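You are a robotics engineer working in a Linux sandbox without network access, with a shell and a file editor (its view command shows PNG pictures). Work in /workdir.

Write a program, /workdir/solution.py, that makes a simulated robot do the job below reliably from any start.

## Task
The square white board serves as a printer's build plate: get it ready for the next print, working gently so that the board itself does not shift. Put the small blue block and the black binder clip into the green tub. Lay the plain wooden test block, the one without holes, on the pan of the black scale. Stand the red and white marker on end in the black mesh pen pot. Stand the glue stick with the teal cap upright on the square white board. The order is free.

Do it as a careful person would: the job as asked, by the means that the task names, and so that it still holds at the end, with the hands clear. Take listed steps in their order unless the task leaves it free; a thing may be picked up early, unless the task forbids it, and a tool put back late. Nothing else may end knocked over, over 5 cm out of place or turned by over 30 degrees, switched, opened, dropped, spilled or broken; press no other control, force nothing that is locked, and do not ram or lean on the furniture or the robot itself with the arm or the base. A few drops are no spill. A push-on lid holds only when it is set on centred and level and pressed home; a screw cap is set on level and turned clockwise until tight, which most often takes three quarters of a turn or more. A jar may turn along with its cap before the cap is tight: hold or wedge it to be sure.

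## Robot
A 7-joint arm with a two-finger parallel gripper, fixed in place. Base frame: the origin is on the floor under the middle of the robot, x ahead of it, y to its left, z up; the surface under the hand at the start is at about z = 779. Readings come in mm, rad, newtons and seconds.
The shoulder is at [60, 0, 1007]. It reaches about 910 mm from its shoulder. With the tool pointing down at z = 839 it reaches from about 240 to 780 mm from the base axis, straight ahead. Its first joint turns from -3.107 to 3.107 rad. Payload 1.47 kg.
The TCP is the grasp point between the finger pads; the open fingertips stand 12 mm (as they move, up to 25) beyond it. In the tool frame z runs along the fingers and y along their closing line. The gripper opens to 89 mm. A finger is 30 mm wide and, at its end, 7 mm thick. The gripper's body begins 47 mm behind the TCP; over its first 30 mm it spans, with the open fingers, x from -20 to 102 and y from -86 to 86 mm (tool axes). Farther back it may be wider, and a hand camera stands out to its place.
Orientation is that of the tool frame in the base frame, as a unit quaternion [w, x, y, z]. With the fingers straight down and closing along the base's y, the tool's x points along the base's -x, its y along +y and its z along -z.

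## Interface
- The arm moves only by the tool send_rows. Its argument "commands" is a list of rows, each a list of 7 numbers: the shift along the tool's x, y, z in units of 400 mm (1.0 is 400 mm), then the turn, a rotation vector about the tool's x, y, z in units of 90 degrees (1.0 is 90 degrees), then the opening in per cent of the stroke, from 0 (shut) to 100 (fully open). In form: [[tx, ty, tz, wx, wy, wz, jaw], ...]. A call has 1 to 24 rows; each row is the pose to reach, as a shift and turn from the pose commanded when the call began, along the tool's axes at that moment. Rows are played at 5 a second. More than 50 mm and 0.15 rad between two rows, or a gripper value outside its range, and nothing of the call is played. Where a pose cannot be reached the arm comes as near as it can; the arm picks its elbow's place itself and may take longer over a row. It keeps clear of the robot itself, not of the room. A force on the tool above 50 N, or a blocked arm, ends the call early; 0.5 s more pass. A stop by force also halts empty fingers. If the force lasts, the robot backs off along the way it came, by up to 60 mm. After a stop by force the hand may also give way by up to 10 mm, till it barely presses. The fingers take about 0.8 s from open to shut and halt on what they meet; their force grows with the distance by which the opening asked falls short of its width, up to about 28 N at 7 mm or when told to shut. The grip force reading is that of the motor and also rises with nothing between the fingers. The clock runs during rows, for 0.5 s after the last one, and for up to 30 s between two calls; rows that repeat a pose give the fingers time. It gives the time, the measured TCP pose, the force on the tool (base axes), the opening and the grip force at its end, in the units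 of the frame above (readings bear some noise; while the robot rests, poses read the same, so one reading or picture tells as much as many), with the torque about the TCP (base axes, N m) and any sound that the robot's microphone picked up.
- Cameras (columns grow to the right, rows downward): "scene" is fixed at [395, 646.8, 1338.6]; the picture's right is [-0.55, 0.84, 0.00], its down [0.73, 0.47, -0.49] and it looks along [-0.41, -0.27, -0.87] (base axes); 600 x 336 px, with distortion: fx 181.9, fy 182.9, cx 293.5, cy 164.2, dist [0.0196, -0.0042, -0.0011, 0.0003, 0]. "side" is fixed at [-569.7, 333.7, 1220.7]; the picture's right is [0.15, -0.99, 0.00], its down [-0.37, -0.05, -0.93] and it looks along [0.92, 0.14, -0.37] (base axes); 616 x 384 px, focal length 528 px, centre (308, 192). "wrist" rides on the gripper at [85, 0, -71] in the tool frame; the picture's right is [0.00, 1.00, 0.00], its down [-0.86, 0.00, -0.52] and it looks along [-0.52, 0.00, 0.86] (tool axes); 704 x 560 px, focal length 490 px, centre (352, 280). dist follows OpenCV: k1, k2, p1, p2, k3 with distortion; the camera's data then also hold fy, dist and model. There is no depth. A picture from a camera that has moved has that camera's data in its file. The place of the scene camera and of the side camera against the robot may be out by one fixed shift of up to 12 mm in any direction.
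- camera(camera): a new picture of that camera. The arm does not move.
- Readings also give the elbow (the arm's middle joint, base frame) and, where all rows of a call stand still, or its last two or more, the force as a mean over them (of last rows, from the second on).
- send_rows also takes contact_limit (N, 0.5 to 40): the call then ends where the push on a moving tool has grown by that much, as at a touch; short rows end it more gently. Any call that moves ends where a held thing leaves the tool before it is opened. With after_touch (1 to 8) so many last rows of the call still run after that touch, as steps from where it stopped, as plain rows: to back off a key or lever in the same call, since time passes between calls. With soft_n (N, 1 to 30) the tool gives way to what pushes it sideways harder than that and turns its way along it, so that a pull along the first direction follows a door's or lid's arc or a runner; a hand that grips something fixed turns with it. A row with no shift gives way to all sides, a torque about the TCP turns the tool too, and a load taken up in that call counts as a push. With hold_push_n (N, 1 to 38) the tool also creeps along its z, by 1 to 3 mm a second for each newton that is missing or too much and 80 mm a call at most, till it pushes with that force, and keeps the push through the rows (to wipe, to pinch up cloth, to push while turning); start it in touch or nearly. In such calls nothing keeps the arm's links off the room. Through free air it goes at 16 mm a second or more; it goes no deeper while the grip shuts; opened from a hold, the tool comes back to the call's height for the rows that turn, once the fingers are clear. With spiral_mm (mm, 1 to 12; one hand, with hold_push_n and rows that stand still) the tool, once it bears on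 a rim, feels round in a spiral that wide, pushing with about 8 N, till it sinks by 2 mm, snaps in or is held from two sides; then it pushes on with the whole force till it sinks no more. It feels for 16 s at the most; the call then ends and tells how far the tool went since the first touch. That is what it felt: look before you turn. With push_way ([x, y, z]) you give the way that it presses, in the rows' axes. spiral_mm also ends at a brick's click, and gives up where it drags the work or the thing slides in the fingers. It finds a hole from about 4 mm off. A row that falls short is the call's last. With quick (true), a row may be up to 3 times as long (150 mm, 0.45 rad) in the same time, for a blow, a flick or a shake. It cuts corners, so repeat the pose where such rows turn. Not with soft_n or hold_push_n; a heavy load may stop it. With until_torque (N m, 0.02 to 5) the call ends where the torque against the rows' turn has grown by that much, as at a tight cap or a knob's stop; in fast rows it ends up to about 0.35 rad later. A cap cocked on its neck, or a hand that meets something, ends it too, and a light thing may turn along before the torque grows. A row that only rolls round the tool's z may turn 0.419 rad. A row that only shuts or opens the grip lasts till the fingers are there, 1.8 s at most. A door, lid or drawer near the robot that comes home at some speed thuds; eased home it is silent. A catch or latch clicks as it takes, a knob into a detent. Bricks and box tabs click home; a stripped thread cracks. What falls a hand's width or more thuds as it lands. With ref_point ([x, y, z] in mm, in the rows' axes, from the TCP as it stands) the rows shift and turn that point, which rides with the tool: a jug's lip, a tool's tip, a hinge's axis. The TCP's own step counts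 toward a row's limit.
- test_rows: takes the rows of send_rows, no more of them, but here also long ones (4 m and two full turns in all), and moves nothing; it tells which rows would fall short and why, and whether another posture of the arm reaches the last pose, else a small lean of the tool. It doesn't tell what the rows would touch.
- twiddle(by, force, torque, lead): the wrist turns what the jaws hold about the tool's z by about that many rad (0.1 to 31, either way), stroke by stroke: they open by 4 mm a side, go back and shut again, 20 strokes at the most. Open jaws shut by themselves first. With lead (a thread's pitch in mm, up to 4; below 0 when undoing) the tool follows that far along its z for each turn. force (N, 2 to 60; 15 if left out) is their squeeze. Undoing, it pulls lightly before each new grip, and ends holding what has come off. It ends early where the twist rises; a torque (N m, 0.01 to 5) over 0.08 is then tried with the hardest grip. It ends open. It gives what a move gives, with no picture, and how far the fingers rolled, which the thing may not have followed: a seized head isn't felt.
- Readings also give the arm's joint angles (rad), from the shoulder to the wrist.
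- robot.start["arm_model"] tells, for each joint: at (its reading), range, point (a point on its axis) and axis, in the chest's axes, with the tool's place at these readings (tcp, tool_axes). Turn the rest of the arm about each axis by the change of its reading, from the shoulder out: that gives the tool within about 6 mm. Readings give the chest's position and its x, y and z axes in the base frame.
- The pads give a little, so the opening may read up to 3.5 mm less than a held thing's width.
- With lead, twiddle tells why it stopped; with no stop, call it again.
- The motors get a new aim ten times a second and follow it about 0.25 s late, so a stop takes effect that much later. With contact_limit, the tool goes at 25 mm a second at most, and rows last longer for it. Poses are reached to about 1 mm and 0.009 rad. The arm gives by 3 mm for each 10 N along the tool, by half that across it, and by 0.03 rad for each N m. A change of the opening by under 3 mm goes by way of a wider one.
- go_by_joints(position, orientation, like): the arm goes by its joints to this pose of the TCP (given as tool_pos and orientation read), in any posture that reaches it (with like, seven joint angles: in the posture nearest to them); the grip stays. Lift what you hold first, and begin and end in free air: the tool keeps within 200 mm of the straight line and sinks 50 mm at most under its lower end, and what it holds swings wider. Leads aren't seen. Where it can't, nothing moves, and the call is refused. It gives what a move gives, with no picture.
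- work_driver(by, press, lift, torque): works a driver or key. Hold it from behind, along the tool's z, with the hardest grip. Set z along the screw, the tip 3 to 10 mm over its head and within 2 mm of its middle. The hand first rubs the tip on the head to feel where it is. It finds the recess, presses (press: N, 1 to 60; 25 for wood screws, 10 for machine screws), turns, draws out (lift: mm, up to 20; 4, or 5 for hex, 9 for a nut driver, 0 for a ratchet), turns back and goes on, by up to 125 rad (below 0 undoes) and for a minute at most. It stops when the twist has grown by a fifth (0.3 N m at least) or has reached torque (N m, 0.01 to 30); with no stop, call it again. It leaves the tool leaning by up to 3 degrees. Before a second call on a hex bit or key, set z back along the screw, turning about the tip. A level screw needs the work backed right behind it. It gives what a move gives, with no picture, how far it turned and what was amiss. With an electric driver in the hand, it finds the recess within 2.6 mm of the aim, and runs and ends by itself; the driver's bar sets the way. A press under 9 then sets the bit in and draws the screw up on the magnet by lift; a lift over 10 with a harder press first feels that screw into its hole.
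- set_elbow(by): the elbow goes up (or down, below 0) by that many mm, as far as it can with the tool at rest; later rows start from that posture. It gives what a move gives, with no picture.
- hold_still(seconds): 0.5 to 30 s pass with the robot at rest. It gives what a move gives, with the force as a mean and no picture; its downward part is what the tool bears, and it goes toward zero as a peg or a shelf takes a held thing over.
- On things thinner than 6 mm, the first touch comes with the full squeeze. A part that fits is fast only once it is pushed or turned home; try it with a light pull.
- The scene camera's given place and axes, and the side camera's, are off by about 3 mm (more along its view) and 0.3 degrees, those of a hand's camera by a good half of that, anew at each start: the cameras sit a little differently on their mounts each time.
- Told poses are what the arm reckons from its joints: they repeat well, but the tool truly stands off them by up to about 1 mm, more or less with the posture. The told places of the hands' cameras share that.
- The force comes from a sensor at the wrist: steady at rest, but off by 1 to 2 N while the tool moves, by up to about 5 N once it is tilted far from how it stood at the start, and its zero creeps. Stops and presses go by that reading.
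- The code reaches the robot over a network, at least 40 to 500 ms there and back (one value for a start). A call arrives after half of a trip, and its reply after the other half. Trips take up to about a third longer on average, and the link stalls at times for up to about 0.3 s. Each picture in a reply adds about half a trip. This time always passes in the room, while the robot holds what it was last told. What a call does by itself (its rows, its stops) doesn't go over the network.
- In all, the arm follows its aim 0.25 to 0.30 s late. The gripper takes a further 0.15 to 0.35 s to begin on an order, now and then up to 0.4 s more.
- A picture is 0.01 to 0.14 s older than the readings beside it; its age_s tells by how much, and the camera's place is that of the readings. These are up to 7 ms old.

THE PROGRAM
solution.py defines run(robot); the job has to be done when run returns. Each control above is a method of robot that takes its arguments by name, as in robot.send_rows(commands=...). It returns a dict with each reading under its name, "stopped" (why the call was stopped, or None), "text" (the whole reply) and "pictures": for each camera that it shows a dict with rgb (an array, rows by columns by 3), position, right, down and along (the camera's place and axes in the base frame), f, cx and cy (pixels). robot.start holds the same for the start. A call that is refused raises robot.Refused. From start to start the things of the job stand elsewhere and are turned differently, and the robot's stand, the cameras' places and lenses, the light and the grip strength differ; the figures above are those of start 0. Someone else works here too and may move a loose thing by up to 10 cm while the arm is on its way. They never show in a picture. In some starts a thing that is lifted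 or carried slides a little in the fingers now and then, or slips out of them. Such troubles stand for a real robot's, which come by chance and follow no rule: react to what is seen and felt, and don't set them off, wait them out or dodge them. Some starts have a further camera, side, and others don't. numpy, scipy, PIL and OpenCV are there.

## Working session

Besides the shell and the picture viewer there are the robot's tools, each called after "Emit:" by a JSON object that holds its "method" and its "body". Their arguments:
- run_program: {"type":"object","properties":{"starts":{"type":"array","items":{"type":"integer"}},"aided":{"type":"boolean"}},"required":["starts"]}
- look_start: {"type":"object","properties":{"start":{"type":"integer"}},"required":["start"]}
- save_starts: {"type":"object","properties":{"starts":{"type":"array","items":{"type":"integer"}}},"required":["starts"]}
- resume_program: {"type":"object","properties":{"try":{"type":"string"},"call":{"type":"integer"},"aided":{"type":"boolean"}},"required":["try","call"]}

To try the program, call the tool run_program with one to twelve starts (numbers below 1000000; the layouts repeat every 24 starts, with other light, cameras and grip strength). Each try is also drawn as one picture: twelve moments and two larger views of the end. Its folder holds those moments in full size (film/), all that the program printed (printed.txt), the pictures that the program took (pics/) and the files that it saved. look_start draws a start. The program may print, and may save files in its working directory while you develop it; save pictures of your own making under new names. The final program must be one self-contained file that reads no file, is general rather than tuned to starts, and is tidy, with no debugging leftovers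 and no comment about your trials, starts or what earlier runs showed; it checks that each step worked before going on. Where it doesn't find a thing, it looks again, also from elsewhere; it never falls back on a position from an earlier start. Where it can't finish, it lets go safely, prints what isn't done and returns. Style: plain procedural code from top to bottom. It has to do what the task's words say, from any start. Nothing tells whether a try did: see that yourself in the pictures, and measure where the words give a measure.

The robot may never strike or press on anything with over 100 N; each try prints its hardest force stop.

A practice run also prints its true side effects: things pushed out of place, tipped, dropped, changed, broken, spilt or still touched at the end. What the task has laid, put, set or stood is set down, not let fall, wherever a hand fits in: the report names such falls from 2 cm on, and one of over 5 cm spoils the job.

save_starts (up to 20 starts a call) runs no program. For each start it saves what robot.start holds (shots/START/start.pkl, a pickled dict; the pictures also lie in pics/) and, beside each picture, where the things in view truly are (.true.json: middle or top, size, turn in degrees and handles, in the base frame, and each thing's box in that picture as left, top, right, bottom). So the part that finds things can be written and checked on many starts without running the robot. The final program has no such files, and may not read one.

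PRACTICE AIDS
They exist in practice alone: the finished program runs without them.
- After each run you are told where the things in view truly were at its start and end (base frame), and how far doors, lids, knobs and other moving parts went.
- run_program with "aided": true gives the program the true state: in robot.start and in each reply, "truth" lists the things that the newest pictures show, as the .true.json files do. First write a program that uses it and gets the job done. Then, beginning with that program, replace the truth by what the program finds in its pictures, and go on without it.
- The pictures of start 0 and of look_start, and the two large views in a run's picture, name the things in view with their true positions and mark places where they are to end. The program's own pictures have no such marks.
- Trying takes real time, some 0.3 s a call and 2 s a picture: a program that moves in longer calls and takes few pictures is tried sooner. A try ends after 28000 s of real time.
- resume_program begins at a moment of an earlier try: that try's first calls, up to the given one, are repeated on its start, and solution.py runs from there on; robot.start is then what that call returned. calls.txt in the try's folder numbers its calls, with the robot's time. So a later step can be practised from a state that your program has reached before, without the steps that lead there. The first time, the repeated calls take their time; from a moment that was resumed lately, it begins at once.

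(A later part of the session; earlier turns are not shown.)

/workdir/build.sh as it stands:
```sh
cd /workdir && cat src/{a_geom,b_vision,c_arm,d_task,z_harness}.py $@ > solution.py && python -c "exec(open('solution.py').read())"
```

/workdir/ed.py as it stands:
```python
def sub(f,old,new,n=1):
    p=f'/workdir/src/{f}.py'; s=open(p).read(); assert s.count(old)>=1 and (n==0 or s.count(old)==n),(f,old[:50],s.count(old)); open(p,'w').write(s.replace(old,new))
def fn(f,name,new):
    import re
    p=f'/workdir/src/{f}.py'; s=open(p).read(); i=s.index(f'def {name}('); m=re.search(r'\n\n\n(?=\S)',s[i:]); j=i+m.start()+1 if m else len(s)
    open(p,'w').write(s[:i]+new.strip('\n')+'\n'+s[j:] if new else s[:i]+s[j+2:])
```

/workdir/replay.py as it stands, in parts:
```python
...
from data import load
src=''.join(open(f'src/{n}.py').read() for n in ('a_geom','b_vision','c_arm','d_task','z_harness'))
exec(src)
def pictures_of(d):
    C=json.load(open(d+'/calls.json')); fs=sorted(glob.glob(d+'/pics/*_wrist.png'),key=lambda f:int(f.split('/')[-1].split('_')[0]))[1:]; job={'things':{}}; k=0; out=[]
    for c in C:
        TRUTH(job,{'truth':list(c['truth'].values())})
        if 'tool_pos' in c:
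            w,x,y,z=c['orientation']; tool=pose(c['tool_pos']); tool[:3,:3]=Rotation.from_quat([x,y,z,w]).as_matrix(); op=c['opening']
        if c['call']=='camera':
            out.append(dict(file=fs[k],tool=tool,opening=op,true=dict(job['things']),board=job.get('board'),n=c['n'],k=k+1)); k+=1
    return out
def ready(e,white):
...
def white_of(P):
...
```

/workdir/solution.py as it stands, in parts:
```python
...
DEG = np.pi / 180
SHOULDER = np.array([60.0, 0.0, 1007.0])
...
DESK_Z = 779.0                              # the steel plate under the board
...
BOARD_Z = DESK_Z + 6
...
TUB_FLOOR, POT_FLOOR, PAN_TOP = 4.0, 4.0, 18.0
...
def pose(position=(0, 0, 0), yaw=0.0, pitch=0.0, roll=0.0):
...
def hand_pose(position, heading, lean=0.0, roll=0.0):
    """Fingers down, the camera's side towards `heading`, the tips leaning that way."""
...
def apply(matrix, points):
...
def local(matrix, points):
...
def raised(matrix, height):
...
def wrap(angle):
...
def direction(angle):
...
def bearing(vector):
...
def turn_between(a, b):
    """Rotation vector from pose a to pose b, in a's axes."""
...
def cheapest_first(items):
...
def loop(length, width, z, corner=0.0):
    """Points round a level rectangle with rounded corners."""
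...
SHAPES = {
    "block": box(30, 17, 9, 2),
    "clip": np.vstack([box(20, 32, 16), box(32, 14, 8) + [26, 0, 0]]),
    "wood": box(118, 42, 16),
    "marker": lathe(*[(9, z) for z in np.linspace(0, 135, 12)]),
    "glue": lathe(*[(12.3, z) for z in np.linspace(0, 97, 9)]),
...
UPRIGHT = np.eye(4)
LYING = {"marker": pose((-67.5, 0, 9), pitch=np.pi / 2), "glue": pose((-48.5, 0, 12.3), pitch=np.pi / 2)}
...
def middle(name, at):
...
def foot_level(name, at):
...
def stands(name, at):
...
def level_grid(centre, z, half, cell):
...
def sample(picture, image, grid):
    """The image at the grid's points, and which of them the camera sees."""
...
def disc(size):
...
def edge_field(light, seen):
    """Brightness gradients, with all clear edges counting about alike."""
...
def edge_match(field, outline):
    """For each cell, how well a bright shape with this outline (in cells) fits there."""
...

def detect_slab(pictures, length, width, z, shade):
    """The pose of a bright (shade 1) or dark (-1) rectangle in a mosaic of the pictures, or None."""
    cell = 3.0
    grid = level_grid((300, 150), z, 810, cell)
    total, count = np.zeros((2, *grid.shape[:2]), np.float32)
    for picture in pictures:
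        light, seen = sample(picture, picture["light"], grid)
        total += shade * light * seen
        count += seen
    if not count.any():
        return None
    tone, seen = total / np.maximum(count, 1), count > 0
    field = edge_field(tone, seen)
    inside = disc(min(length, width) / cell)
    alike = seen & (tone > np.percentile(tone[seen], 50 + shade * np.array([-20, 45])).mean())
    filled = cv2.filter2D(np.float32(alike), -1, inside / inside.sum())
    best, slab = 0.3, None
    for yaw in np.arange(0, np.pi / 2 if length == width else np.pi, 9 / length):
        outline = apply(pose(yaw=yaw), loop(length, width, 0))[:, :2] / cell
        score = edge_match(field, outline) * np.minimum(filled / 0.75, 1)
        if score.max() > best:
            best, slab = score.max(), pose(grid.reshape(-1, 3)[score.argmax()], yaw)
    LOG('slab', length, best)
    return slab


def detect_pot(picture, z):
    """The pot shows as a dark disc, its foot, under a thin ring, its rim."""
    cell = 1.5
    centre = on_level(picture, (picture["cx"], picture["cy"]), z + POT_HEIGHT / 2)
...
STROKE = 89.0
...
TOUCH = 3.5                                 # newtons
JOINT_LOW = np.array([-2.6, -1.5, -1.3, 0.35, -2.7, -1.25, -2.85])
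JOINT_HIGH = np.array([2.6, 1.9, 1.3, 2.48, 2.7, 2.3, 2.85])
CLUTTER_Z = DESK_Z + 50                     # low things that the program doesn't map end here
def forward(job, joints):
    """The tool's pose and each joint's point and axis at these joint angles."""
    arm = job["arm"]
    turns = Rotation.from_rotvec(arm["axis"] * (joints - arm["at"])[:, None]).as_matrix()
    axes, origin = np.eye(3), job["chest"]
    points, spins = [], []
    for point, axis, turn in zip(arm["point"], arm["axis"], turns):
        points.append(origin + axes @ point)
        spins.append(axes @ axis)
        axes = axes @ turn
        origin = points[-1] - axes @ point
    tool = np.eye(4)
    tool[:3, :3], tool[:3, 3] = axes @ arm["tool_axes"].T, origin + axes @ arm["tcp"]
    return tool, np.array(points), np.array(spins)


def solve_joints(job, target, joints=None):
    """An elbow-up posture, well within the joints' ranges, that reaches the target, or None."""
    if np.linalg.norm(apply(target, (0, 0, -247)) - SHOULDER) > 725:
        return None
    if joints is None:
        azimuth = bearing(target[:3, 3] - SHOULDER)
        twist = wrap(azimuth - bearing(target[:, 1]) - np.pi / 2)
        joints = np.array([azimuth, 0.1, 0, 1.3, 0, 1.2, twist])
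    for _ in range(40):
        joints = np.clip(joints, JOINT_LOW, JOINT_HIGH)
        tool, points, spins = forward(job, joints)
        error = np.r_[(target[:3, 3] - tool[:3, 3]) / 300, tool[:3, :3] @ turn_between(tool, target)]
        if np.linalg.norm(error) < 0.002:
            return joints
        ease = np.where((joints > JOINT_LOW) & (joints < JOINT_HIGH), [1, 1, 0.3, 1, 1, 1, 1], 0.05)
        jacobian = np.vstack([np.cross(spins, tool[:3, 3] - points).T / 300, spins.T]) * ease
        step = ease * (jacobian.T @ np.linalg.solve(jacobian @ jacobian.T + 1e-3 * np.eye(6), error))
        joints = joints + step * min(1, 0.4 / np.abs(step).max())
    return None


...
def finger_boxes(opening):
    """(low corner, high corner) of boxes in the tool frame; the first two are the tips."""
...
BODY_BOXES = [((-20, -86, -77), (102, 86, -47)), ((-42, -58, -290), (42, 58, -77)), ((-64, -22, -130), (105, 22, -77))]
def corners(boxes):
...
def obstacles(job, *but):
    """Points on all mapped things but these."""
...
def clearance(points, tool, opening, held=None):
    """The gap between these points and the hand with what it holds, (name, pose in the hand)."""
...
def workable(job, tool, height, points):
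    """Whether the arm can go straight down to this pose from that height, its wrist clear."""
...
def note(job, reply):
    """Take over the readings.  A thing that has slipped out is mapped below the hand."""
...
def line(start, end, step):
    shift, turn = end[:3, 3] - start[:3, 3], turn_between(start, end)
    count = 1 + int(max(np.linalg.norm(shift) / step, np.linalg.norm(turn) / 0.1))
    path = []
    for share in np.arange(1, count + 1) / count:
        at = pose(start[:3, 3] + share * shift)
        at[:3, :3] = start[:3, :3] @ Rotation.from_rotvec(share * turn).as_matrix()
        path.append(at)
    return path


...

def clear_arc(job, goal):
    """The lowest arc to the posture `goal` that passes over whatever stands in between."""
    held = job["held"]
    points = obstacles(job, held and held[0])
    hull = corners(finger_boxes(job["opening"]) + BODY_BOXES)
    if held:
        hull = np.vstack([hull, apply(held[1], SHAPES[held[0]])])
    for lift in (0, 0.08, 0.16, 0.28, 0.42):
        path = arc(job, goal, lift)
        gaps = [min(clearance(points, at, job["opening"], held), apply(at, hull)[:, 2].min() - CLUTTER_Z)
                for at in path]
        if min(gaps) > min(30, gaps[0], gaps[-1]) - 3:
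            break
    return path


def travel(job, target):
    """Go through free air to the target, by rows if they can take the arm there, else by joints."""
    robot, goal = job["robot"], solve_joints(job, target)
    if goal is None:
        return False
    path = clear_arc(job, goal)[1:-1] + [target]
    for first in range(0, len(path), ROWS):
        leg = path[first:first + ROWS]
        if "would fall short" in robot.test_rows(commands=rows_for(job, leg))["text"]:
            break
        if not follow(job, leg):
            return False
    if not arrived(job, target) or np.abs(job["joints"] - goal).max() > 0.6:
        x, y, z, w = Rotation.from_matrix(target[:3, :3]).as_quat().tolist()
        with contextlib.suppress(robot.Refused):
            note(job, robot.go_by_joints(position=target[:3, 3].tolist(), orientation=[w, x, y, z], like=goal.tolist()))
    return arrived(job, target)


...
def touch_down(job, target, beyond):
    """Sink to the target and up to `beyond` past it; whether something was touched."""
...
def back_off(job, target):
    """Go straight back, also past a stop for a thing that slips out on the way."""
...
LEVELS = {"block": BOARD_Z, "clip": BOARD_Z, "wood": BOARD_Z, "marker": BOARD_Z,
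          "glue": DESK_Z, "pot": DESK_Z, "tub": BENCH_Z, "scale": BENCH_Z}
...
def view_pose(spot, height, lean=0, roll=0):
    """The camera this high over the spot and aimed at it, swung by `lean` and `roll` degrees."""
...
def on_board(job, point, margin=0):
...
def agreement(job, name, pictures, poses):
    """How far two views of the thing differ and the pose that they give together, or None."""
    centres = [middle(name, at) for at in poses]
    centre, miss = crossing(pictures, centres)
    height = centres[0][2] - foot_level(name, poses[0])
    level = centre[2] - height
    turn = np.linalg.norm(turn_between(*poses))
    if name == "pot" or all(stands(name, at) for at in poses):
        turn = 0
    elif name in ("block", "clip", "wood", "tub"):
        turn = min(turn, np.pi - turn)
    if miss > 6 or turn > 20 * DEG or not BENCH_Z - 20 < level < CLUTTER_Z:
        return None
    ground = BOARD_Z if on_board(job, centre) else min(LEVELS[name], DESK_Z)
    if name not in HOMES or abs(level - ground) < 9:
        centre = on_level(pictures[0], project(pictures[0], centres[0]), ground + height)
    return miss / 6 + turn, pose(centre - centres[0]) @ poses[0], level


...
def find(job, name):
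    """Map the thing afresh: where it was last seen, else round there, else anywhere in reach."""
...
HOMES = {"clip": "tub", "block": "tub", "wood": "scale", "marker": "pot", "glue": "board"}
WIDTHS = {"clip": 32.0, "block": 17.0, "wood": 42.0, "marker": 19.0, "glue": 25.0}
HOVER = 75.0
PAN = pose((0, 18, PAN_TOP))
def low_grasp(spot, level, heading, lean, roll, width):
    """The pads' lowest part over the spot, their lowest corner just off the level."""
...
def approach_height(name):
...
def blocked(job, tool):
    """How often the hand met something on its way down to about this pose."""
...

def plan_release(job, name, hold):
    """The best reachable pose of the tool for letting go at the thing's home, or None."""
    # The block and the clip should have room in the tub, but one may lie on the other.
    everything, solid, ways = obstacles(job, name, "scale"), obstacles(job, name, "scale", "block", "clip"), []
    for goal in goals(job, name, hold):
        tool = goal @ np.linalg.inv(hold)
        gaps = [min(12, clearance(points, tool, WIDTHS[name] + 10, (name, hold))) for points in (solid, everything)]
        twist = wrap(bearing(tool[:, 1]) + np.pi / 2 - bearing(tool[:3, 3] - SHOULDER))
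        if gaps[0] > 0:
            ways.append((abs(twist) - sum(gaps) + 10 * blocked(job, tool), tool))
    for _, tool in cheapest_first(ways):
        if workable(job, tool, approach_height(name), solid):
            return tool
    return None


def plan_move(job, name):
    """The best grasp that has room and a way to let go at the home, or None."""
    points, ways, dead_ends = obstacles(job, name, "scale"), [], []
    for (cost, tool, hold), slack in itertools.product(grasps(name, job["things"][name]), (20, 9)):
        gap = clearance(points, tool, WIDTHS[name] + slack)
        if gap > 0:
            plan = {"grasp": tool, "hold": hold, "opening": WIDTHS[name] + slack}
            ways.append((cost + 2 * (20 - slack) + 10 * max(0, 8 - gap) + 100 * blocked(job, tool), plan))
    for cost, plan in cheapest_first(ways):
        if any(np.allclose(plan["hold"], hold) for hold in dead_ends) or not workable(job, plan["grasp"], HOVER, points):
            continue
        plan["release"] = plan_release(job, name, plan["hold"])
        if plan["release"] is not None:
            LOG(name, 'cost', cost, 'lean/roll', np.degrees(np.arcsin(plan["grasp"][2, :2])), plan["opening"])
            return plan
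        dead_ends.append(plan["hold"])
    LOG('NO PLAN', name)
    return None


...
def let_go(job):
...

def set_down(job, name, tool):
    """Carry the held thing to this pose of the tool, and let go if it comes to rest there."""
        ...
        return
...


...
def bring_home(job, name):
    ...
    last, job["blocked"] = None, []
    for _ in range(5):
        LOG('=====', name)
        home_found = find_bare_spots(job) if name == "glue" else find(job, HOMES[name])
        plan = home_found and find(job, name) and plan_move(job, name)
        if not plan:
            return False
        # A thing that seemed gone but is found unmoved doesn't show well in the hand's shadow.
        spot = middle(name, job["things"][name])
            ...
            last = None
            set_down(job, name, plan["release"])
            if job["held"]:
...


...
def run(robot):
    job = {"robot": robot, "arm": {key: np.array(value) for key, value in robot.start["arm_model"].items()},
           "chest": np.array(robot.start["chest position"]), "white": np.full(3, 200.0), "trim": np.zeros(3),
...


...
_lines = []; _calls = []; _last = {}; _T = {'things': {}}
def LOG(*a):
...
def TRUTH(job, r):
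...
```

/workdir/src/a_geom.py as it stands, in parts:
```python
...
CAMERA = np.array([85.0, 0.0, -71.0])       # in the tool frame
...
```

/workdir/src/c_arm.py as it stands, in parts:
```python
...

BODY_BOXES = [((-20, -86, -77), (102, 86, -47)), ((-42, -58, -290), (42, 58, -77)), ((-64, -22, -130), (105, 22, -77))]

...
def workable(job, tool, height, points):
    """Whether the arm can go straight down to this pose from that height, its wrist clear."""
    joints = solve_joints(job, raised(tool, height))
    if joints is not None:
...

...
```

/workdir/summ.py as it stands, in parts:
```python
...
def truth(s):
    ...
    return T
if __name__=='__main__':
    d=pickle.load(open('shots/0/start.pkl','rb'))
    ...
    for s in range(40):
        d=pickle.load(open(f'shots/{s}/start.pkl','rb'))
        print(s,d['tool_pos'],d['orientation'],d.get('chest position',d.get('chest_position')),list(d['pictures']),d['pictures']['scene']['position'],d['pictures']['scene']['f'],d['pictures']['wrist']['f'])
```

View /workdir/v/a.jpg

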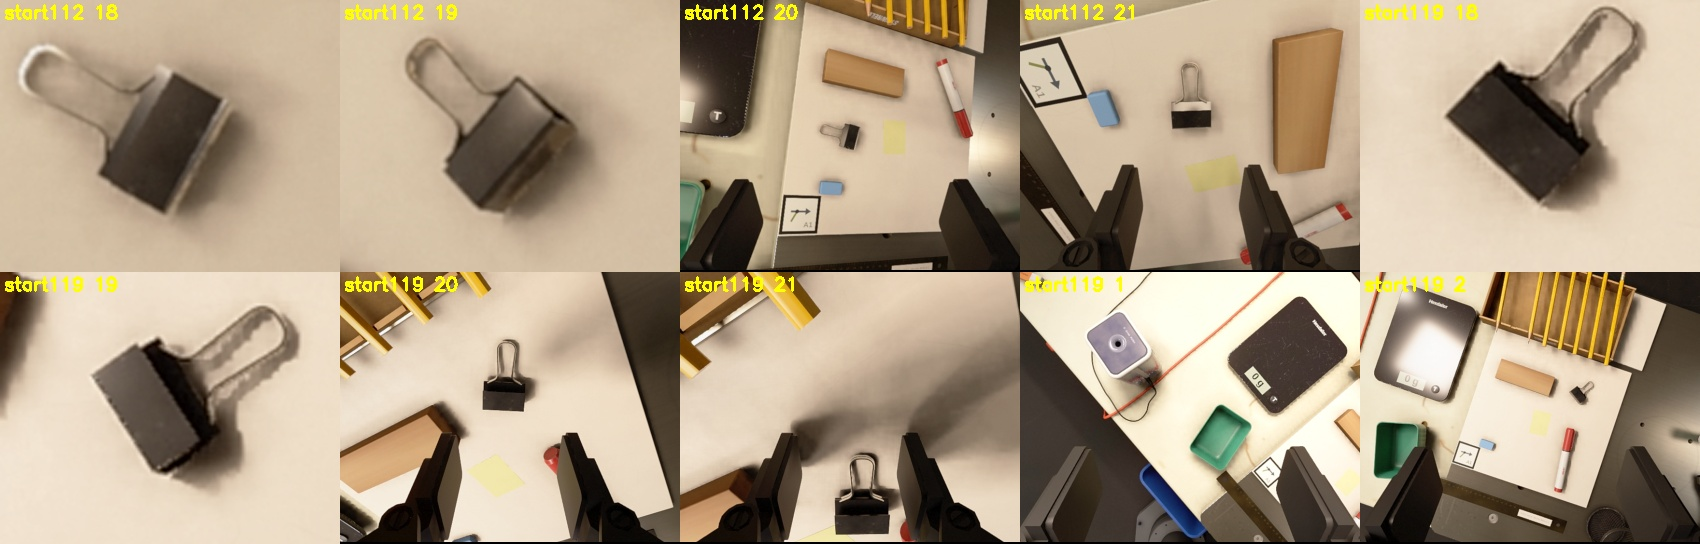

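```bash
cd /workdir && python - <<'E'
from ed import *
fn('b_vision','detect_slab','''
def detect_slab(pictures, length, width, z, shade):
    """The pose of a bright (shade 1) or dark (-1) rectangle in a mosaic of the pictures, or None.

    Each cell of the mosaic takes its darkest view, which leaves out the glare.
    """
    cell = 3.0
    grid = level_grid((300, 150), z, 810, cell)
    mosaic = np.full(grid.shape[:2], np.inf, np.float32)
    for picture in pictures:
        light, seen = sample(picture, picture["light"], grid)
        np.minimum(mosaic, light, out=mosaic, where=seen)
    seen = np.isfinite(mosaic)
    if not seen.any():
        return None
    tone = shade * np.where(seen, mosaic, 0)
    field = edge_field(tone, seen)
    inside = disc(min(length, width) / cell)
    alike = seen & (tone > shade * (np.percentile(mosaic[seen], 95) - 0.6))
    filled = cv2.filter2D(np.float32(alike), -1, inside / inside.sum())
    best, slab = 0.3, None
    for yaw in np.arange(0, np.pi / 2 if length == width else np.pi, 9 / length):
        outline = apply(pose(yaw=yaw), loop(length, width, 0))[:, :2] / cell
        score = edge_match(field, outline) * np.minimum(filled / 0.75, 1)
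        if score.max() > best:
            best, slab = score.max(), pose(grid.reshape(-1, 3)[score.argmax()], yaw)
    LOG('slab', length, best)
    return slab
''')
sub('d_task','''    ground = BOARD_Z if on_board(job, centre) else min(LEVELS[name], DESK_Z)
    if name not in HOMES or abs(level - ground) < 9:''','''    ground, leeway = (BOARD_Z, 22) if on_board(job, centre) else (min(LEVELS[name], DESK_Z), 9)
    if name not in HOMES or abs(level - ground) < leeway:''')
sub('c_arm','-1.25, -2.85])','-1.25, -2.97])'); sub('c_arm','2.3, 2.85])','2.3, 2.97])')
sub('c_arm','np.linalg.norm(turn) / 0.1))','np.linalg.norm(turn) / 0.13))')
fn('c_arm','arc','''
def arc(job, goal, step):
    """The tool's poses as the joints ease from here to the posture `goal`, and their shares of the way."""
    count = 6
    while True:
        times = np.linspace(0, 1, count + 1)
        shares = times ** 2 * (3 - 2 * times)
        path = [forward(job, job["joints"] + (goal - job["joints"]) * share)[0] for share in shares]
        stride = max(max(np.linalg.norm(b[:3, 3] - a[:3, 3]) / step, np.linalg.norm(turn_between(a, b)) / 0.125)
                     for a, b in zip(path, path[1:]))
        if stride < 1:
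            return path, shares
        count = int(count * stride) + 1
''')
fn('c_arm','clear_arc','''
def route(job, target, goal, low):
    """Poses to the target that pass over whatever stands in between.

    A low route takes the held thing straight and no higher than need be, so that it can't fall far.
    """
    held = job["held"]
    points = obstacles(job, held and held[0])
    points = points[points[:, 2] >= min(CLUTTER_Z - 10, points[:, 2].max())]
    load = apply(held[1], SHAPES[held[0]]) if held else np.zeros((1, 3))
    hull = np.vstack([corners(finger_boxes(job["opening"]) + BODY_BOXES), load])
    start, end = apply(job["tool"], load.mean(0)), apply(target, load.mean(0))
    path, shares = arc(job, goal, 24 if held else 42)
    path[0], path[-1] = job["tool"].copy(), target.copy()
    for at, share in zip(path[1:-1], shares[1:-1]):
        foot = apply(at, hull)[:, 2].min()
        level = CLUTTER_Z + 10 if low else max(CLUTTER_Z + 10, foot)
        if low:
            at[:2, 3] += (start + share * (end - start) - apply(at, load.mean(0)))[:2]
        for higher in np.arange(level, points[:, 2].max() + 20, 10):
            if clearance(points, raised(at, higher - foot), max(job["opening"], job["jaw"]), held) < 20:
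                level = higher + 10
        at[2, 3] += level - foot
    heights = np.array([at[2, 3] for at in path])
    for index, at in enumerate(path):
        at[2, 3] = (heights - 15 * np.abs(np.arange(len(path)) - index)).max()
    path = [job["tool"], *path, target]
    return [at for a, b in zip(path, path[1:]) if not np.allclose(a, b) for at in line(a, b, 45)]


def reaches_along(job, path):
    joints = job["joints"]
    for at in path[::3]:
        joints = solve_joints(job, at, joints)
        if joints is None:
            return False
    return True
''')
sub('c_arm','''    path = clear_arc(job, goal)[1:-1] + [target]
''','''    path = route(job, target, goal, low=bool(job["held"]))
    if job["held"] and not reaches_along(job, path):
        LOG('NOT LOW')
        path = route(job, target, goal, low=False)
''')
sub('c_arm','goal).max() > 0.6','goal).max() > 1.0')
sub('d_task','HOVER = 75.0','HOVER = 62.0')
fn('d_task','grasps','''
def grasps(name, at, aside):
    """Ways to take the thing: (cost, the tool's pose, the thing's pose in the hand)."""
    level, width, top = foot_level(name, at), WIDTHS[name], SHAPES[name][:, 2].max()
    outward = bearing(at[:3, 3] - SHOULDER)
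    ways, choices = [], []
    if stands(name, at):
        for turn, lean in itertools.product(range(-150, 151, 15), (0, 10, 20, 30, 38, 46)):
            tool = hand_pose(apply(at, (0, 0, top - 26)), outward + turn * DEG, lean * DEG) @ pose((0, 0, -10))
            ways.append((lean + abs(turn) / 10, tool, np.linalg.inv(tool) @ at))
        return ways
    centre, yaw = (apply(at, (0, 0, top / 2)), bearing(at[:, 2])) if name in LYING else (at[:3, 3], bearing(at[:, 0]))
    if name in LYING and not aside:
        # Held at the end that is on the camera's side, it comes upright as the hand tips up.
        for flip, lean in itertools.product((0, np.pi) if name == "marker" else (0,), (-5, -15, -25)):
            choices.append((-lean, yaw + flip, top / 2 - 19, lean))
    else:
        for flip, lean, side in itertools.product((0, np.pi), (-10, 0, 10, 18, 25, 31, 37, 43), (0, -1, 1)):
            ahead = 20 * side - 0.45 * lean if name == "wood" else 10 * side
            choices.append((abs(lean) + 40 * abs(side), yaw + flip, ahead, lean))
    # The hand may come a little askew: the shutting fingers square the thing up.
    slants = (0, 0), (5, 0), (-5, 0), (10, 0), (-10, 0), (0, 10), (0, -10)
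    for (cost, heading, ahead, lean), (roll, skew) in itertools.product(choices, slants):
        spot = centre + ahead * direction(heading)
        tool = low_grasp(spot, level, heading + skew * DEG, lean * DEG, roll * DEG, width)
        square = low_grasp(spot, level, heading, lean * DEG, 0, width)
        cost += 10 * abs(wrap(heading - outward)) + 5 * abs(roll + skew)
        ways.append((cost, tool, np.linalg.inv(square) @ at))
    return ways
''')
fn('d_task','goals','''
def goals(job, name, hold, aside):
    """Poses in which the thing, held like this, may be left at its home, or aside on the board."""
    turns = np.arange(24) * 15 * DEG
    if aside:
        at, outward = job["things"][name], bearing(job["board"][:3, 3])
        foot = np.r_[apply(at, SHAPES[name].mean(0))[:2], foot_level(name, at)]
        yaw = bearing(at[:, 2 if name in LYING else 0])
        spots = [job["board"][:3, 3] - back * direction(outward) for back in (60, 0)]
        return [pose(spot, outward - yaw + turn * DEG) @ pose(-foot) @ at for spot in spots for turn in range(-120, 121, 20)]
    if name == "glue":
        return [pose(spot, yaw) for spot in job["spots"] for yaw in turns]
    home = job["things"][HOMES[name]]
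    if name == "block":
        return [home @ pose((x, y, TUB_FLOOR), yaw) for x in (-29, -18, 18, 29) for y in (-10, 0, 10) for yaw in turns[::2]]
    if name == "clip":
        return [home @ pose((x, 0, TUB_FLOOR), yaw) @ pose((-14, 0, 0)) for x in (-7, 7) for yaw in turns[6::12]]
    if name == "wood":
        return [home @ PAN @ pose(yaw=yaw) for yaw in turns]
    cap_up = local(hold, (0, 0, 0))[2] > 67
    end = UPRIGHT if cap_up else pose((0, 0, 135), roll=np.pi)
    return [home @ pose((0, 0, POT_FLOOR), yaw) @ end for yaw in turns]
''')
fn('d_task','plan_release','''
def plan_release(job, name, plan, aside):
    """The best reachable pose of the tool for letting go, or None."""
    # The block and the clip should have room in the tub, but one may lie on the other.
    everything, solid, ways = obstacles(job, name, "scale"), obstacles(job, name, "scale", "block", "clip"), []
    for goal in goals(job, name, plan["hold"], aside):
        tool = goal @ np.linalg.inv(plan["hold"])
        gap, room = [min(12, clearance(points, tool, WIDTHS[name] + 10, (name, plan["hold"]))) for points in (solid, everything)]
        if gap > 0:
            ways.append((abs(twist(tool) - twist(plan["grasp"]) / 2) - gap - 4 * room + 30 * blocked(job, tool), tool))
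    for _, tool in cheapest_first(ways):
        if workable(job, tool, approach_height(name), solid):
            return tool
    return None
''')
sub('d_task','def plan_move(job, name):\n    """The best grasp that has room and a way to let go at the home, or None."""','def plan_move(job, name, aside):\n    """The best grasp that has room and a way to let go at the home (or aside), or None."""')
sub('d_task','grasps(name, job["things"][name])','grasps(name, job["things"][name], aside)')
sub('d_task','plan_release(job, name, plan["hold"])','plan_release(job, name, plan, aside)')
sub('d_task','"opening": WIDTHS[name] + slack}','"opening": WIDTHS[name] + slack, "aside": aside}')
sub('c_arm','def solve_joints(','''def twist(tool):
    """How far the camera's side is turned from facing away from the shoulder."""
    return wrap(bearing(tool[:, 1]) + np.pi / 2 - bearing(tool[:3, 3] - SHOULDER))


def solve_joints(''')
sub('c_arm','''        azimuth = bearing(target[:3, 3] - SHOULDER)
        twist = wrap(azimuth - bearing(target[:, 1]) - np.pi / 2)
        joints = np.array([azimuth, 0.1, 0, 1.3, 0, 1.2, twist])
''','''        joints = np.array([bearing(target[:3, 3] - SHOULDER), 0.1, 0, 1.3, 0, 1.2, -twist(target)])
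''')
fn('d_task','set_down','''
def set_down(job, name, plan):
    """Carry the held thing to its place, and let go if it comes to rest there."""
    tool = plan["release"]
    above = raised(tool, approach_height(name))
    if name == "marker" and not plan["aside"]:      # turned upright low over the board
        spot = (job["tool"][:3, 3] + job["board"][:3, 3]) / 2
        swung = pose(yaw=bearing(spot) - bearing(tool[:3, 3])) @ raised(tool, HOVER)
        swung[:2, 3] = spot[:2]
        travel(job, swung)
    if not (job["held"] and travel(job, above) and job["held"]):
        return
    touched = touch_down(job, tool, 15)
    LOG('set down', name, job["tool"][2, 3] - tool[2, 3])
    if job["held"] and touched and job["tool"][2, 3] - tool[2, 3] < 28:
        let_go(job)
    elif job["held"]:
        job["blocked"].append(tool)
        LOG('BLOCKED', name)
    back_off(job, above)
''')
sub('d_task','set_down(job, name, plan["release"])','set_down(job, name, plan)')
sub('d_task','''        plan = home_found and find(job, name) and plan_move(job, name)
        if not plan:
            return False
''','''        if not (home_found and find(job, name)):
            return False
        plan = plan_move(job, name, aside=False) or plan_move(job, name, aside=True)
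        if plan is None:
            return False
''')
sub('d_task','for _ in range(5):','for _ in range(6):')
E
bash build.sh; cat > plantest.py <<'E'
exec(open('solution.py').read())
import pickle,time,sys
from summ import truth
class Fake:
    Refused=KeyError
    def __init__(s,job): s.job=job; s.rows=0; s.bad=0; s.zmax=0; s.near=999
    def test_rows(s,commands): return {'text':''}
    def go_by_joints(s,**k): raise KeyError
    def send_rows(s,commands,**kw):
        j=s.job; q=j['joints']; prev=j['tool']
        for r in commands:
            T=pose(np.array(r[:3])*400); T[:3,:3]=Rotation.from_rotvec(np.array(r[3:6])*np.pi/2).as_matrix(); T=j['tool']@T
            assert np.linalg.norm(T[:3,3]-prev[:3,3])<49 and np.linalg.norm(turn_between(prev,T))<.145; prev=T
            n=solve_joints(j,T,q); s.bad+=n is None; q=q if n is None else n
            s.near=min(s.near,clearance(SHARP,T,j['opening']))
            if j['held'] and not kw: s.rows+=1; s.zmax=max(s.zmax,foot_level(j['held'][0],T@j['held'][1]))
        x,y,z,w=Rotation.from_matrix(T[:3,:3]).as_quat()
        return {'tool_pos':T[:3,3],'orientation':[w,x,y,z],'joint angles':q,'opening':max(r[6]*.89,20),'stopped':'touch' if kw else None}
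def setup(s):
    global SHARP
    st=pickle.load(open(f'shots/{s}/start.pkl','rb'))
    job={"arm": {k: np.array(v) for k, v in st["arm_model"].items()},"chest": np.array(st["chest position"]), "things": {}, "held": None, "jaw": STROKE,'blocked':[]}
    note(job,st); TRUTH(job,{'truth':list(truth(s).values())})
    job['spots']=apply(job['board'],[(55,0,0),(-55,0,0),(0,50,0),(40,40,0),(-40,40,0)])
    SHARP=apply(job['board']@pose((-495,-181,-25)),np.vstack([loop(100,100,z) for z in range(0,161,20)]))
    return job
if __name__=='__main__':
  for s in range(24):
    job=setup(s); out=[]; t0=time.time(); near=999
    for name in HOMES:
        F=job['robot']=Fake(job); job['jaw']=89
        travel(job,view_pose(middle(name,job['things'][name]),300,0,25))
        p=plan_move(job,name,False)
        if p is None: out.append(name+' NONE'); continue
        _lines.clear(); job['jaw']=p['opening']; travel(job,raised(p['grasp'],HOVER)); job['held']=name,p['hold']; job['jaw']=0; set_down(job,name,p)
        d=lambda T:f"{np.degrees(np.arcsin(T[2,0])):.0f}/{np.degrees(twist(T)):.0f}"
        g=clearance(obstacles(job,name,'scale'),p['release'],WIDTHS[name]+10,(name,p['hold']))
        out.append(f"{name[0]} {d(p['grasp'])}>{d(p['release'])} "+(f"g{g:.0f} " if g<12 else '')+f"n{F.rows} z{F.zmax:.0f}"+' BAD'*(F.bad>0)+' HIGH'*('NOT LOW' in _lines)+' HELD'*bool(job['held']))
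        job['things'][name]=p['release']@p['hold']; job['held']=None; near=min(near,F.near)
    print(s,'|'.join(out).replace('-0/','0/'),'sh',int(near),round(time.time()-t0))
E
python plantest.py; cat > /tmp/t7.py <<'E'
import sys; sys.path.insert(0,'.')
from replay import *
import replay
for d in sorted(glob.glob('runs/008*')):
    P=pictures_of(d); W=white_of(P); replay._lines.clear()
    b=detect_slab([ready(e,np.full(3,200.)) for e in P[:9]],305,305,785,1); s=detect_slab([ready(e,W) for e in P[:9]],170,220,778,-1)
    print(d[-3:],replay._lines,(b-P[-1]['board'])[:2,3],(s-P[-1]['true']['scale'])[:2,3].round())
E
python /tmp/t7.py
```

```text
0 c 0/-18>0/67 g1 n26 z839|b 0/59>0/-23 g1 n15 z839|w 25/69>25/24 n15 z840|m -5/-20>85/-55 g7 n41 z908 HIGH|g 10/0>10/1 n18 z847 sh 38 3
1 c 0/39>0/88 g1 n30 z839|b 0/-88>0/-3 g1 n24 z839|w 18/-85>18/-44 n15 z840|m -5/-112>85/-60 g7 n44 z908 HIGH|g 20/0>20/2 n24 z847 sh 4 3
2 c 0/-16>0/-28 g1 n26 z839|b 0/62>0/58 g1 n18 z839|w 18/72>18/41 n16 z840|m -5/177>85/87 g7 n46 z908|g 0/0>0/-1 n16 z847 sh 0 3
3 c 0/103>0/-5 g1 n29 z839|b 0/59>0/82 g1 n16 z839|w 25/69>25/24 n15 z840|m -5/163>85/100 g7 n39 z908|g 0/-15>0/-7 n24 z899 sh 2 3
4 c 0/-73>0/-126 g1 n27 z839|b 0/62>0/-37 g1 n17 z839|w 31/71>31/-4 n16 z840|m -5/27>85/41 g7 n41 z908|g 10/0>10/1 n17 z847 sh 91 3
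5 c 0/87>0/96 g1 n20 z839|b 0/66>0/5 g1 n13 z839|w 25/75>25/14 n15 z840|m -5/31>85/71 g7 n47 z908 HIGH|g 20/0>20/0 n21 z847 sh 10 3
6 c 0/-7>0/82 g1 n25 z839|b 0/82>0/-6 g1 n17 z839|w 25/85>25/25 n15 z840|m -5/-160>85/-82 g7 n43 z908|g 0/0>0/5 n12 z847 sh 0 3
7 c 0/-1>0/80 g1 n31 z839|b 0/59>0/-8 g1 n16 z839|w 25/69>25/24 n15 z840|m -5/44>85/68 g7 n45 z908 HIGH|g 20/135>20/68 n22 z847 sh 0 3
8 c 0/64>0/-50 g1 n19 z839|b 0/59>0/38 g1 n17 z839|w 25/69>25/24 n15 z840|m -5/156>85/77 g7 n43 z908|g 10/0>10/-1 n15 z847 BAD sh 0 3
9 c 0/20>0/-46 g1 n19 z839|b 0/62>0/43 g1 n19 z839|w 18/72>18/41 n16 z840|m -5/96>85/57 g7 n40 z908|g 0/0>0/-1 n23 z847 sh 1 3
10 c 0/53>0/70 g1 n28 z839|b 0/62>0/-17 g1 n16 z839|w 18/72>18/41 n16 z840|m -5/28>85/88 g7 n50 z908|g 20/0>20/-1 n34 z847 BAD sh 17 3
11 c 0/17>0/36 g1 n14 z839|b 0/59>0/-52 g1 n21 z839|w 25/69>25/24 n15 z840|m -5/15>85/21 g7 n43 z908|g 20/0>20/1 n20 z847 sh 57 3
12 c 0/10>0/50 g1 n21 z839|b 0/55>0/-36 g1 n15 z839|w 18/66>18/36 n16 z840|m -5/19>85/99 g7 n54 z908|g 0/0>0/-1 n19 z847 sh 8 3
13 c 0/-75>0/-6 g1 n30 z839|b 0/66>0/88 g1 n16 z839|w 25/75>25/14 n15 z840|m -5/167>85/-73 g7 n75 z908|g 0/0>0/0 n30 z847 sh 0 3
14 c 0/31>0/54 g1 n28 z839|b 0/62>0/-33 g1 n16 z839|w 31/71>31/-4 n16 z840|m -5/138>85/73 g7 n39 z908|g 10/0>10/-0 n24 z847 sh 44 3
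15 c 0/86>0/20 g1 n24 z839|b 0/62>0/106 g1 n19 z839|w 18/72>18/41 n17 z840|m -5/24>85/87 g7 n52 z908|g 0/0>0/-2 n19 z847 sh 27 3
16 c 0/60>0/-48 g1 n18 z839|b 0/65>0/41 g1 n15 z839|w 25/74>25/28 n15 z840|m -5/-151>85/-72 g7 n43 z908|g 0/0>0/2 n26 z847 sh 11 3
17 c 0/16>0/90 g1 n23 z839|b 0/66>0/2 g1 n17 z839|w 25/75>25/14 n15 z840|m -5/-36>85/-67 g7 n43 z908|g 20/0>20/-1 n17 z847 sh 1 3
18 c 0/84>0/67 g1 n28 z839|b 0/55>0/-20 g1 n13 z839|w 18/66>18/36 n15 z840|m -5/2>85/69 g7 n43 z908|g 0/0>0/0 n16 z847 sh 36 3
19 c 0/29>0/-55 g1 n28 z839|b 0/62>0/31 g1 n18 z839|w 18/72>18/41 n16 z840|m -5/75>85/51 g7 n41 z908|g 0/0>0/1 n25 z847 sh 15 3
20 c 0/51>0/-58 g1 n23 z839|b 0/65>0/31 g1 n20 z839|w 25/74>25/28 n16 z845 HIGH|m -5/-16>85/-85 g7 n49 z908 HIGH|g 0/0>0/-0 n13 z847 sh 0 3
21 c 0/55>0/68 g1 n16 z839|b 0/59>0/-20 g1 n14 z839|w 25/69>25/24 n15 z840|m -5/-41>85/-65 g7 n36 z908|g 0/0>0/1 n25 z899 sh 20 3
22 c 0/-21>0/-53 g1 n27 z839|b 0/62>0/36 g1 n15 z839|w 31/71>31/-4 n16 z840|m -5/18>85/35 g7 n41 z908|g 38/0>38/-0 n22 z847 sh 17 3
23 c 0/-43>0/63 g1 n30 z839|b 0/62>0/-27 g1 n16 z839|w 31/71>31/-4 n16 z845 HIGH|m -5/-4>85/67 g7 n45 z908|g 10/0>10/0 n22 z847 sh 86 3
109 ['slab 305 0.74', 'slab 170 0.9'] [-2.  2.] [ 3. -0.]
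111 ['slab 305 0.66', 'slab 170 0.87'] [-2.  7.] [-8. -2.]
112 ['slab 305 0.8', 'slab 170 0.81'] [-2.  1.] [-4. -8.]
113 ['slab 305 0.77', 'slab 170 0.9'] [-2.  2.] [-0. -3.]
117 ['slab 305 0.51', 'slab 170 0.88'] [ 0. -4.] [ 8. -9.]
119 ['slab 305 0.73', 'slab 170 0.86'] [-2.  0.] [ 3. -5.]
rt4 ['slab 305 0.74', 'slab 170 0.85'] [1. 3.] [ 3. -8.]
rt5 ['slab 305 0.73', 'slab 170 0.89'] [ 1. -1.] [ 3. -6.]
```

```bash
cd /workdir && python - <<'E'
from summ import truth
import numpy as np
A={}
for s in range(40):
    T=truth(s); b=T['square work board']; a=np.radians(b['yaw']); R=np.array([[np.cos(a),np.sin(a)],[-np.sin(a),np.cos(a)]])
    for k,t in T.items():
        if 'centre' in t and k not in A: A[k]=((R@(np.array(t['centre'][:2])-b['centre'][:2])).round().tolist(),t.get('size'),t.get('yaw',0)-b['yaw'],t.get('foot_top_z'))
for k,v in A.items(): print(k,*v)
for n in ('small parts tub','glue stick','pen pot'):
  o=[]
  for s in range(24):
    T=truth(s); b=T['square work board']; a=np.radians(b['yaw']); R=np.array([[np.cos(a),np.sin(a)],[-np.sin(a),np.cos(a)]])
    o.append((R@(np.array(T[n]['centre'][:2])-b['centre'][:2])).round().astype(int).tolist())
  print(n,o)
E
```

```text
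small block eraser [-92.0, -90.0] [30.0, 17.0, 9.0] -1.0 [785.0, 794.0]
small parts tub [-306.0, -133.0] [115.0, 85.0, 55.0] -66.0 [760.0, 815.0]
binder clip [98.0, -82.0] [32.0, 53.0, 17.0] -8.0 [785.0, 802.0]
wooden stop block [-60.0, 69.0] [118.0, 42.0, 16.0] -1.0 [785.0, 801.0]
marker pen [57.0, 47.0] [135.0, 20.0, 18.0] 80.0 [785.0, 803.0]
glue stick [245.0, 163.0] [25.0, 24.0, 97.0] 202.0 [779.0, 876.0]
square work board [0.0, 0.0] [305.0, 305.0, 6.0] 0.0 [779.0, 785.0]
steel ruler [-34.0, -208.0] [314.0, 29.0, 1.0] 0.0 [779.0, 780.0]
sticky note [0.0, -12.0] [38.0, 51.0, 0.0] 5.0 [785.0, 785.0]
kitchen scale tare button [-236.0, -14.0] None 44.0 None
pen pot [223.0, -107.0] [80.0, 80.0, 98.0] 212.0 [779.0, 877.0]
kitchen scale [-290.0, 73.0] [170.0, 220.0, 18.0] -1.0 [760.0, 778.0]
small barrel plug [-440.0, -190.0] [10.0, 9.0, 37.0] 83.0 [776.0, 786.0]
electric pencil sharpener [-495.0, -181.0] [90.0, 78.0, 160.0] -7.0 [760.0, 920.0]
shavings bin [-508.0, -194.0] [62.0, 72.0, 95.0] -7.0 [812.0, 907.0]
thick black cable [376.0, -235.0] None 89.0 None
thick cable connector [372.0, -35.0] [50.0, 18.0, 18.0] 116.0 [779.0, 797.0]
thin lead connector [469.0, -18.0] [30.0, 11.0, 11.0] 119.0 [779.0, 790.0]
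thin black lead [498.0, -248.0] None 44.0 None
unsharpened pencil [74.0, 234.0] [190.0, 8.0, 7.0] -82.0 [816.0, 823.0]
plastic film roll [648.0, -122.0] None 89.0 None
small parts tub [[-306, -133], [-322, -202], [-322, -172], [-291, -191], [-257, -196], [-308, -125], [-324, -223], [-306, -167], [-316, -123], [-299, -261], [-281, -249], [-289, -137], [-301, -188], [-322, -228], [-267, -247], [-321, -248], [-295, -125], [-318, -235], [-269, -135], [-295, -238], [-331, -252], [-285, -189], [-285, -137], [-259, -154]]
glue stick [[245, 163], [313, -27], [198, 90], [315, -52], [214, 107], [344, 121], [219, -74], [221, -244], [192, 177], [333, 110], [288, 223], [278, 184], [288, 104], [316, -226], [324, 70], [243, 105], [318, -125], [239, 137], [209, 61], [326, 4], [251, -32], [322, -127], [293, 212], [348, 66]]Traceback (most recent call last):
  File "<stdin>", line 13, in <module>
KeyError: 'pen pot'
```

```bash
cd /workdir && python - <<'E'
from ed import *
fn('d_task','plan_release','''
def plan_release(job, name, plan):
    """The best reachable pose of the tool for letting go, or None."""
    walls = obstacles(job, name, "scale", "block", "clip")
    contents = obstacles(job, name, "scale", "tub")     # the block or the clip may lie on the other if need be
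    ways = []
    for goal in goals(job, name, plan):
        tool = goal @ np.linalg.inv(plan["hold"])
        gap, room = [min(10, clearance(points, raised(tool, 6), WIDTHS[name] + 10, (name, plan["hold"])))
                     for points in (walls, contents)]
        cost = abs(twist(tool) - twist(plan["grasp"]) / 2) + 60 / (gap + 1) + 60 / (room + 1) + 40 * blocked(job, tool)
        if HOMES[name] == "tub":    # the camera overhangs: keep it towards the board, where the air is known to be free
            cost += np.linalg.norm(local(job["board"], apply(tool, CAMERA))[:2]) / 25
        if gap > 0:
            ways.append((cost, tool))
    for _, tool in cheapest_first(ways):
        if workable(job, tool, approach_height(name), walls):
            return tool
    return None
''')
sub('d_task','plan_release(job, name, plan, aside)','plan_release(job, name, plan)')
sub('d_task','def goals(job, name, hold, aside):\n    """Poses in which the thing, held like this, may be left at its home, or aside on the board."""','def goals(job, name, plan):\n    """Poses in which the thing may be left: at its home, or aside on the board."""')
sub('d_task','    if aside:\n        at, outward','    if plan["aside"]:\n        at, outward')
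sub('d_task','cap_up = local(hold,','cap_up = local(plan["hold"],')
sub('d_task','''(-5, -15, -25)):
            choices.append((-lean, yaw''','''(-5, -15, -25, 3)):
            choices.append((abs(lean + 7), yaw''')
sub('c_arm','BODY_BOXES = [((-20, -86, -77), (102, 86, -47)), ((-42, -58, -290), (42, 58, -77)), ((-64, -22, -130), (105, 22, -77))]',
'''BODY_BOXES = [((-20, -86, -77), (20, 86, -47)), ((20, -45, -130), (105, 45, -47)),
              ((-42, -58, -290), (42, 58, -77)), ((-64, -22, -130), (-42, 22, -77))]''')
sub('c_arm','joints = solve_joints(job, raised(tool, height))','joints = solve_joints(job, raised(tool, height + 20))')
E
bash build.sh; sed -i 's/loop(100,100,z)/loop(90,78,z)/; s/pose((-495,-181,-25))/pose((-495,-181,-25),-7*DEG)/; s/obstacles(job,name,.scale.),p\[.release.\],/obstacles(job,name,"scale"),raised(p["release"],6),/; s/f"n{F.rows} z{F.zmax:.0f}"/f"n{F.rows}"+(f" w{forward(job,solve_joints(job,p[chr(114)+"elease"]))[1][4:6,2].round()}" if name=="marker" else "")/' plantest.py; python plantest.py
```

```text
0 c 0/-18>0/-115 g7 n28|b 0/59>0/-25 g5 n14|w 25/69>25/24 n15|m -5/-20>85/-55 n41 w[990. 990.] HIGH|g 10/0>10/1 n18 sh 57 3
1 c 0/39>0/-95 g7 n32|b 0/-88>0/-4 g5 n24|w 18/-84>18/-29 n16|m -5/-112>85/-60 n44 w[985. 985.] HIGH|g 20/0>20/2 n24 sh 46 3
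2 c 0/-16>0/-28 g7 n26|b 0/62>0/-122 g5 n33|w 18/72>18/41 n16|m -5/177>85/87 n46 w[989. 989.]|g 0/0>0/-1 n16 sh 33 3
3 c 0/-77>0/-4 g7 n30|b 0/59>0/-98 g5 n28|w 25/69>25/24 n15|m -5/-14>85/-7 n20 w[875. 875.] BAD HIGH|g 0/0>0/-1 n22 BAD sh 44 3
4 c 0/-73>0/-126 g7 n27|b 0/62>0/-37 g5 n17|w 31/71>31/-4 n16|m -5/27>85/41 n41 w[990. 990.]|g 10/0>10/1 n17 sh 110 3
5 c 0/87>0/-87 g7 n31|b 0/66>0/-176 g5 n47|w 25/75>25/-2 n16|m -5/31>85/71 n48 w[989. 989.] HIGH|g 20/0>20/0 n21 sh 42 3
6 c 0/-7>0/-95 g7 n18|b 0/82>0/-7 g5 n18|w 25/83>25/25 n15|m -5/-160>85/-82 n43 w[978. 978.]|g 0/0>0/5 n12 sh 49 3
7 c 0/-1>0/-97 g7 n29|b 0/59>0/172 g5 n28|w 25/69>25/24 n15|m -5/44>85/68 n45 w[989. 989.] HIGH|g 20/135>20/68 n22 sh 47 4
8 c 0/64>0/-50 g7 n19|b 0/59>0/-142 g5 n39|w 25/69>25/24 n15|m 3/-21>87/-79 g10 n46 w[958. 958.]|g 20/0>20/-1 n15 sh 36 3
9 c 0/20>0/-46 g7 n19|b 0/62>0/-137 g5 n36|w 18/72>18/41 n16|m -5/96>85/57 n40 w[990. 990.]|g 0/0>0/-1 n23 sh 68 3
10 c 0/53>0/-106 g7 n26|b 0/62>0/-19 g5 n16|w 18/72>18/41 n16|m -5/28>85/88 n50 w[992. 992.]|g 20/0>20/-1 n35 BAD sh 90 3
11 c 0/17>0/-144 g7 n30|b 0/59>0/-56 g5 n21|w 25/69>25/24 n15|m -5/15>85/21 n43 w[993. 993.]|g 20/0>20/1 n20 sh 68 3
12 c 0/10>0/-127 g7 n23|b 0/55>0/-40 g5 n15|w 18/66>18/36 n16|m -5/19>85/99 n54 w[993. 993.]|g 0/0>0/-1 n19 sh 74 3
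13 c 0/-75>0/-4 g7 n29|b 0/66>0/-98 g5 n29|w 25/75>25/-2 n16|m 3/-11>87/-73 g10 n49 w[958. 958.] HIGH|g 0/0>0/0 n30 sh 16 3
14 c 0/31>0/-123 g7 n26|b 0/62>0/-36 g5 n16|w 31/71>31/-4 n16|m -5/138>85/73 n39 w[977. 977.]|g 10/0>10/-0 n24 sh 117 3
15 c 0/86>0/-161 g7 n43|b 0/62>0/-74 g5 n22|w 18/72>18/41 n15|m -5/24>85/87 n51 w[991. 991.]|g 0/0>0/-2 n19 sh 49 3
16 c 0/60>0/-48 g7 n18|b 0/65>0/-139 g5 n39|w 25/74>25/28 n15|m 3/25>87/69 g10 n48 w[958. 958.] HIGH|g 0/0>0/2 n26 sh 56 3
17 c 0/16>0/-87 g7 n21|b 0/66>0/2 g5 n18|w 25/75>25/-2 n16|m -5/-36>85/-67 n43 w[988. 988.]|g 20/0>20/-1 n17 sh 0 3
18 c 0/84>0/-110 g7 n33|b 0/55>0/-20 g5 n13|w 18/66>18/36 n15|m -5/2>85/69 n43 w[990. 990.]|g 0/0>0/0 n16 sh 78 3
19 c 0/29>0/-55 g7 n28|b 0/62>0/-149 g5 n39|w 18/72>18/41 n16|m -5/75>85/51 n41 w[990. 990.]|g 0/0>0/1 n25 sh 65 3
20 c 0/51>0/-58 g7 n23|b 0/65>0/-149 g5 n39|w 25/74>25/13 n16|m -5/-16>85/-85 n49 w[990. 990.] HIGH|g 0/0>0/-0 n14 sh 32 3
21 c 0/55>0/-109 g7 n31|b 0/59>0/-22 g5 n14|w 25/69>25/24 n15|m -5/-41>85/-65 n36 w[989. 989.]|g 0/0>0/1 n25 sh 83 3
22 c 0/-21>0/-53 g7 n27|b 0/62>0/-144 g5 n40|w 31/71>31/-4 n16|m -5/18>85/35 n41 w[991. 991.]|g 38/0>38/-0 n22 sh 65 3
23 c 0/-43>0/-119 g7 n27|b 0/62>0/-29 g5 n16|w 31/71>31/-4 n16 HIGH|m -5/-4>85/67 n45 w[989. 989.]|g 10/0>10/0 n23 sh 104 3
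```

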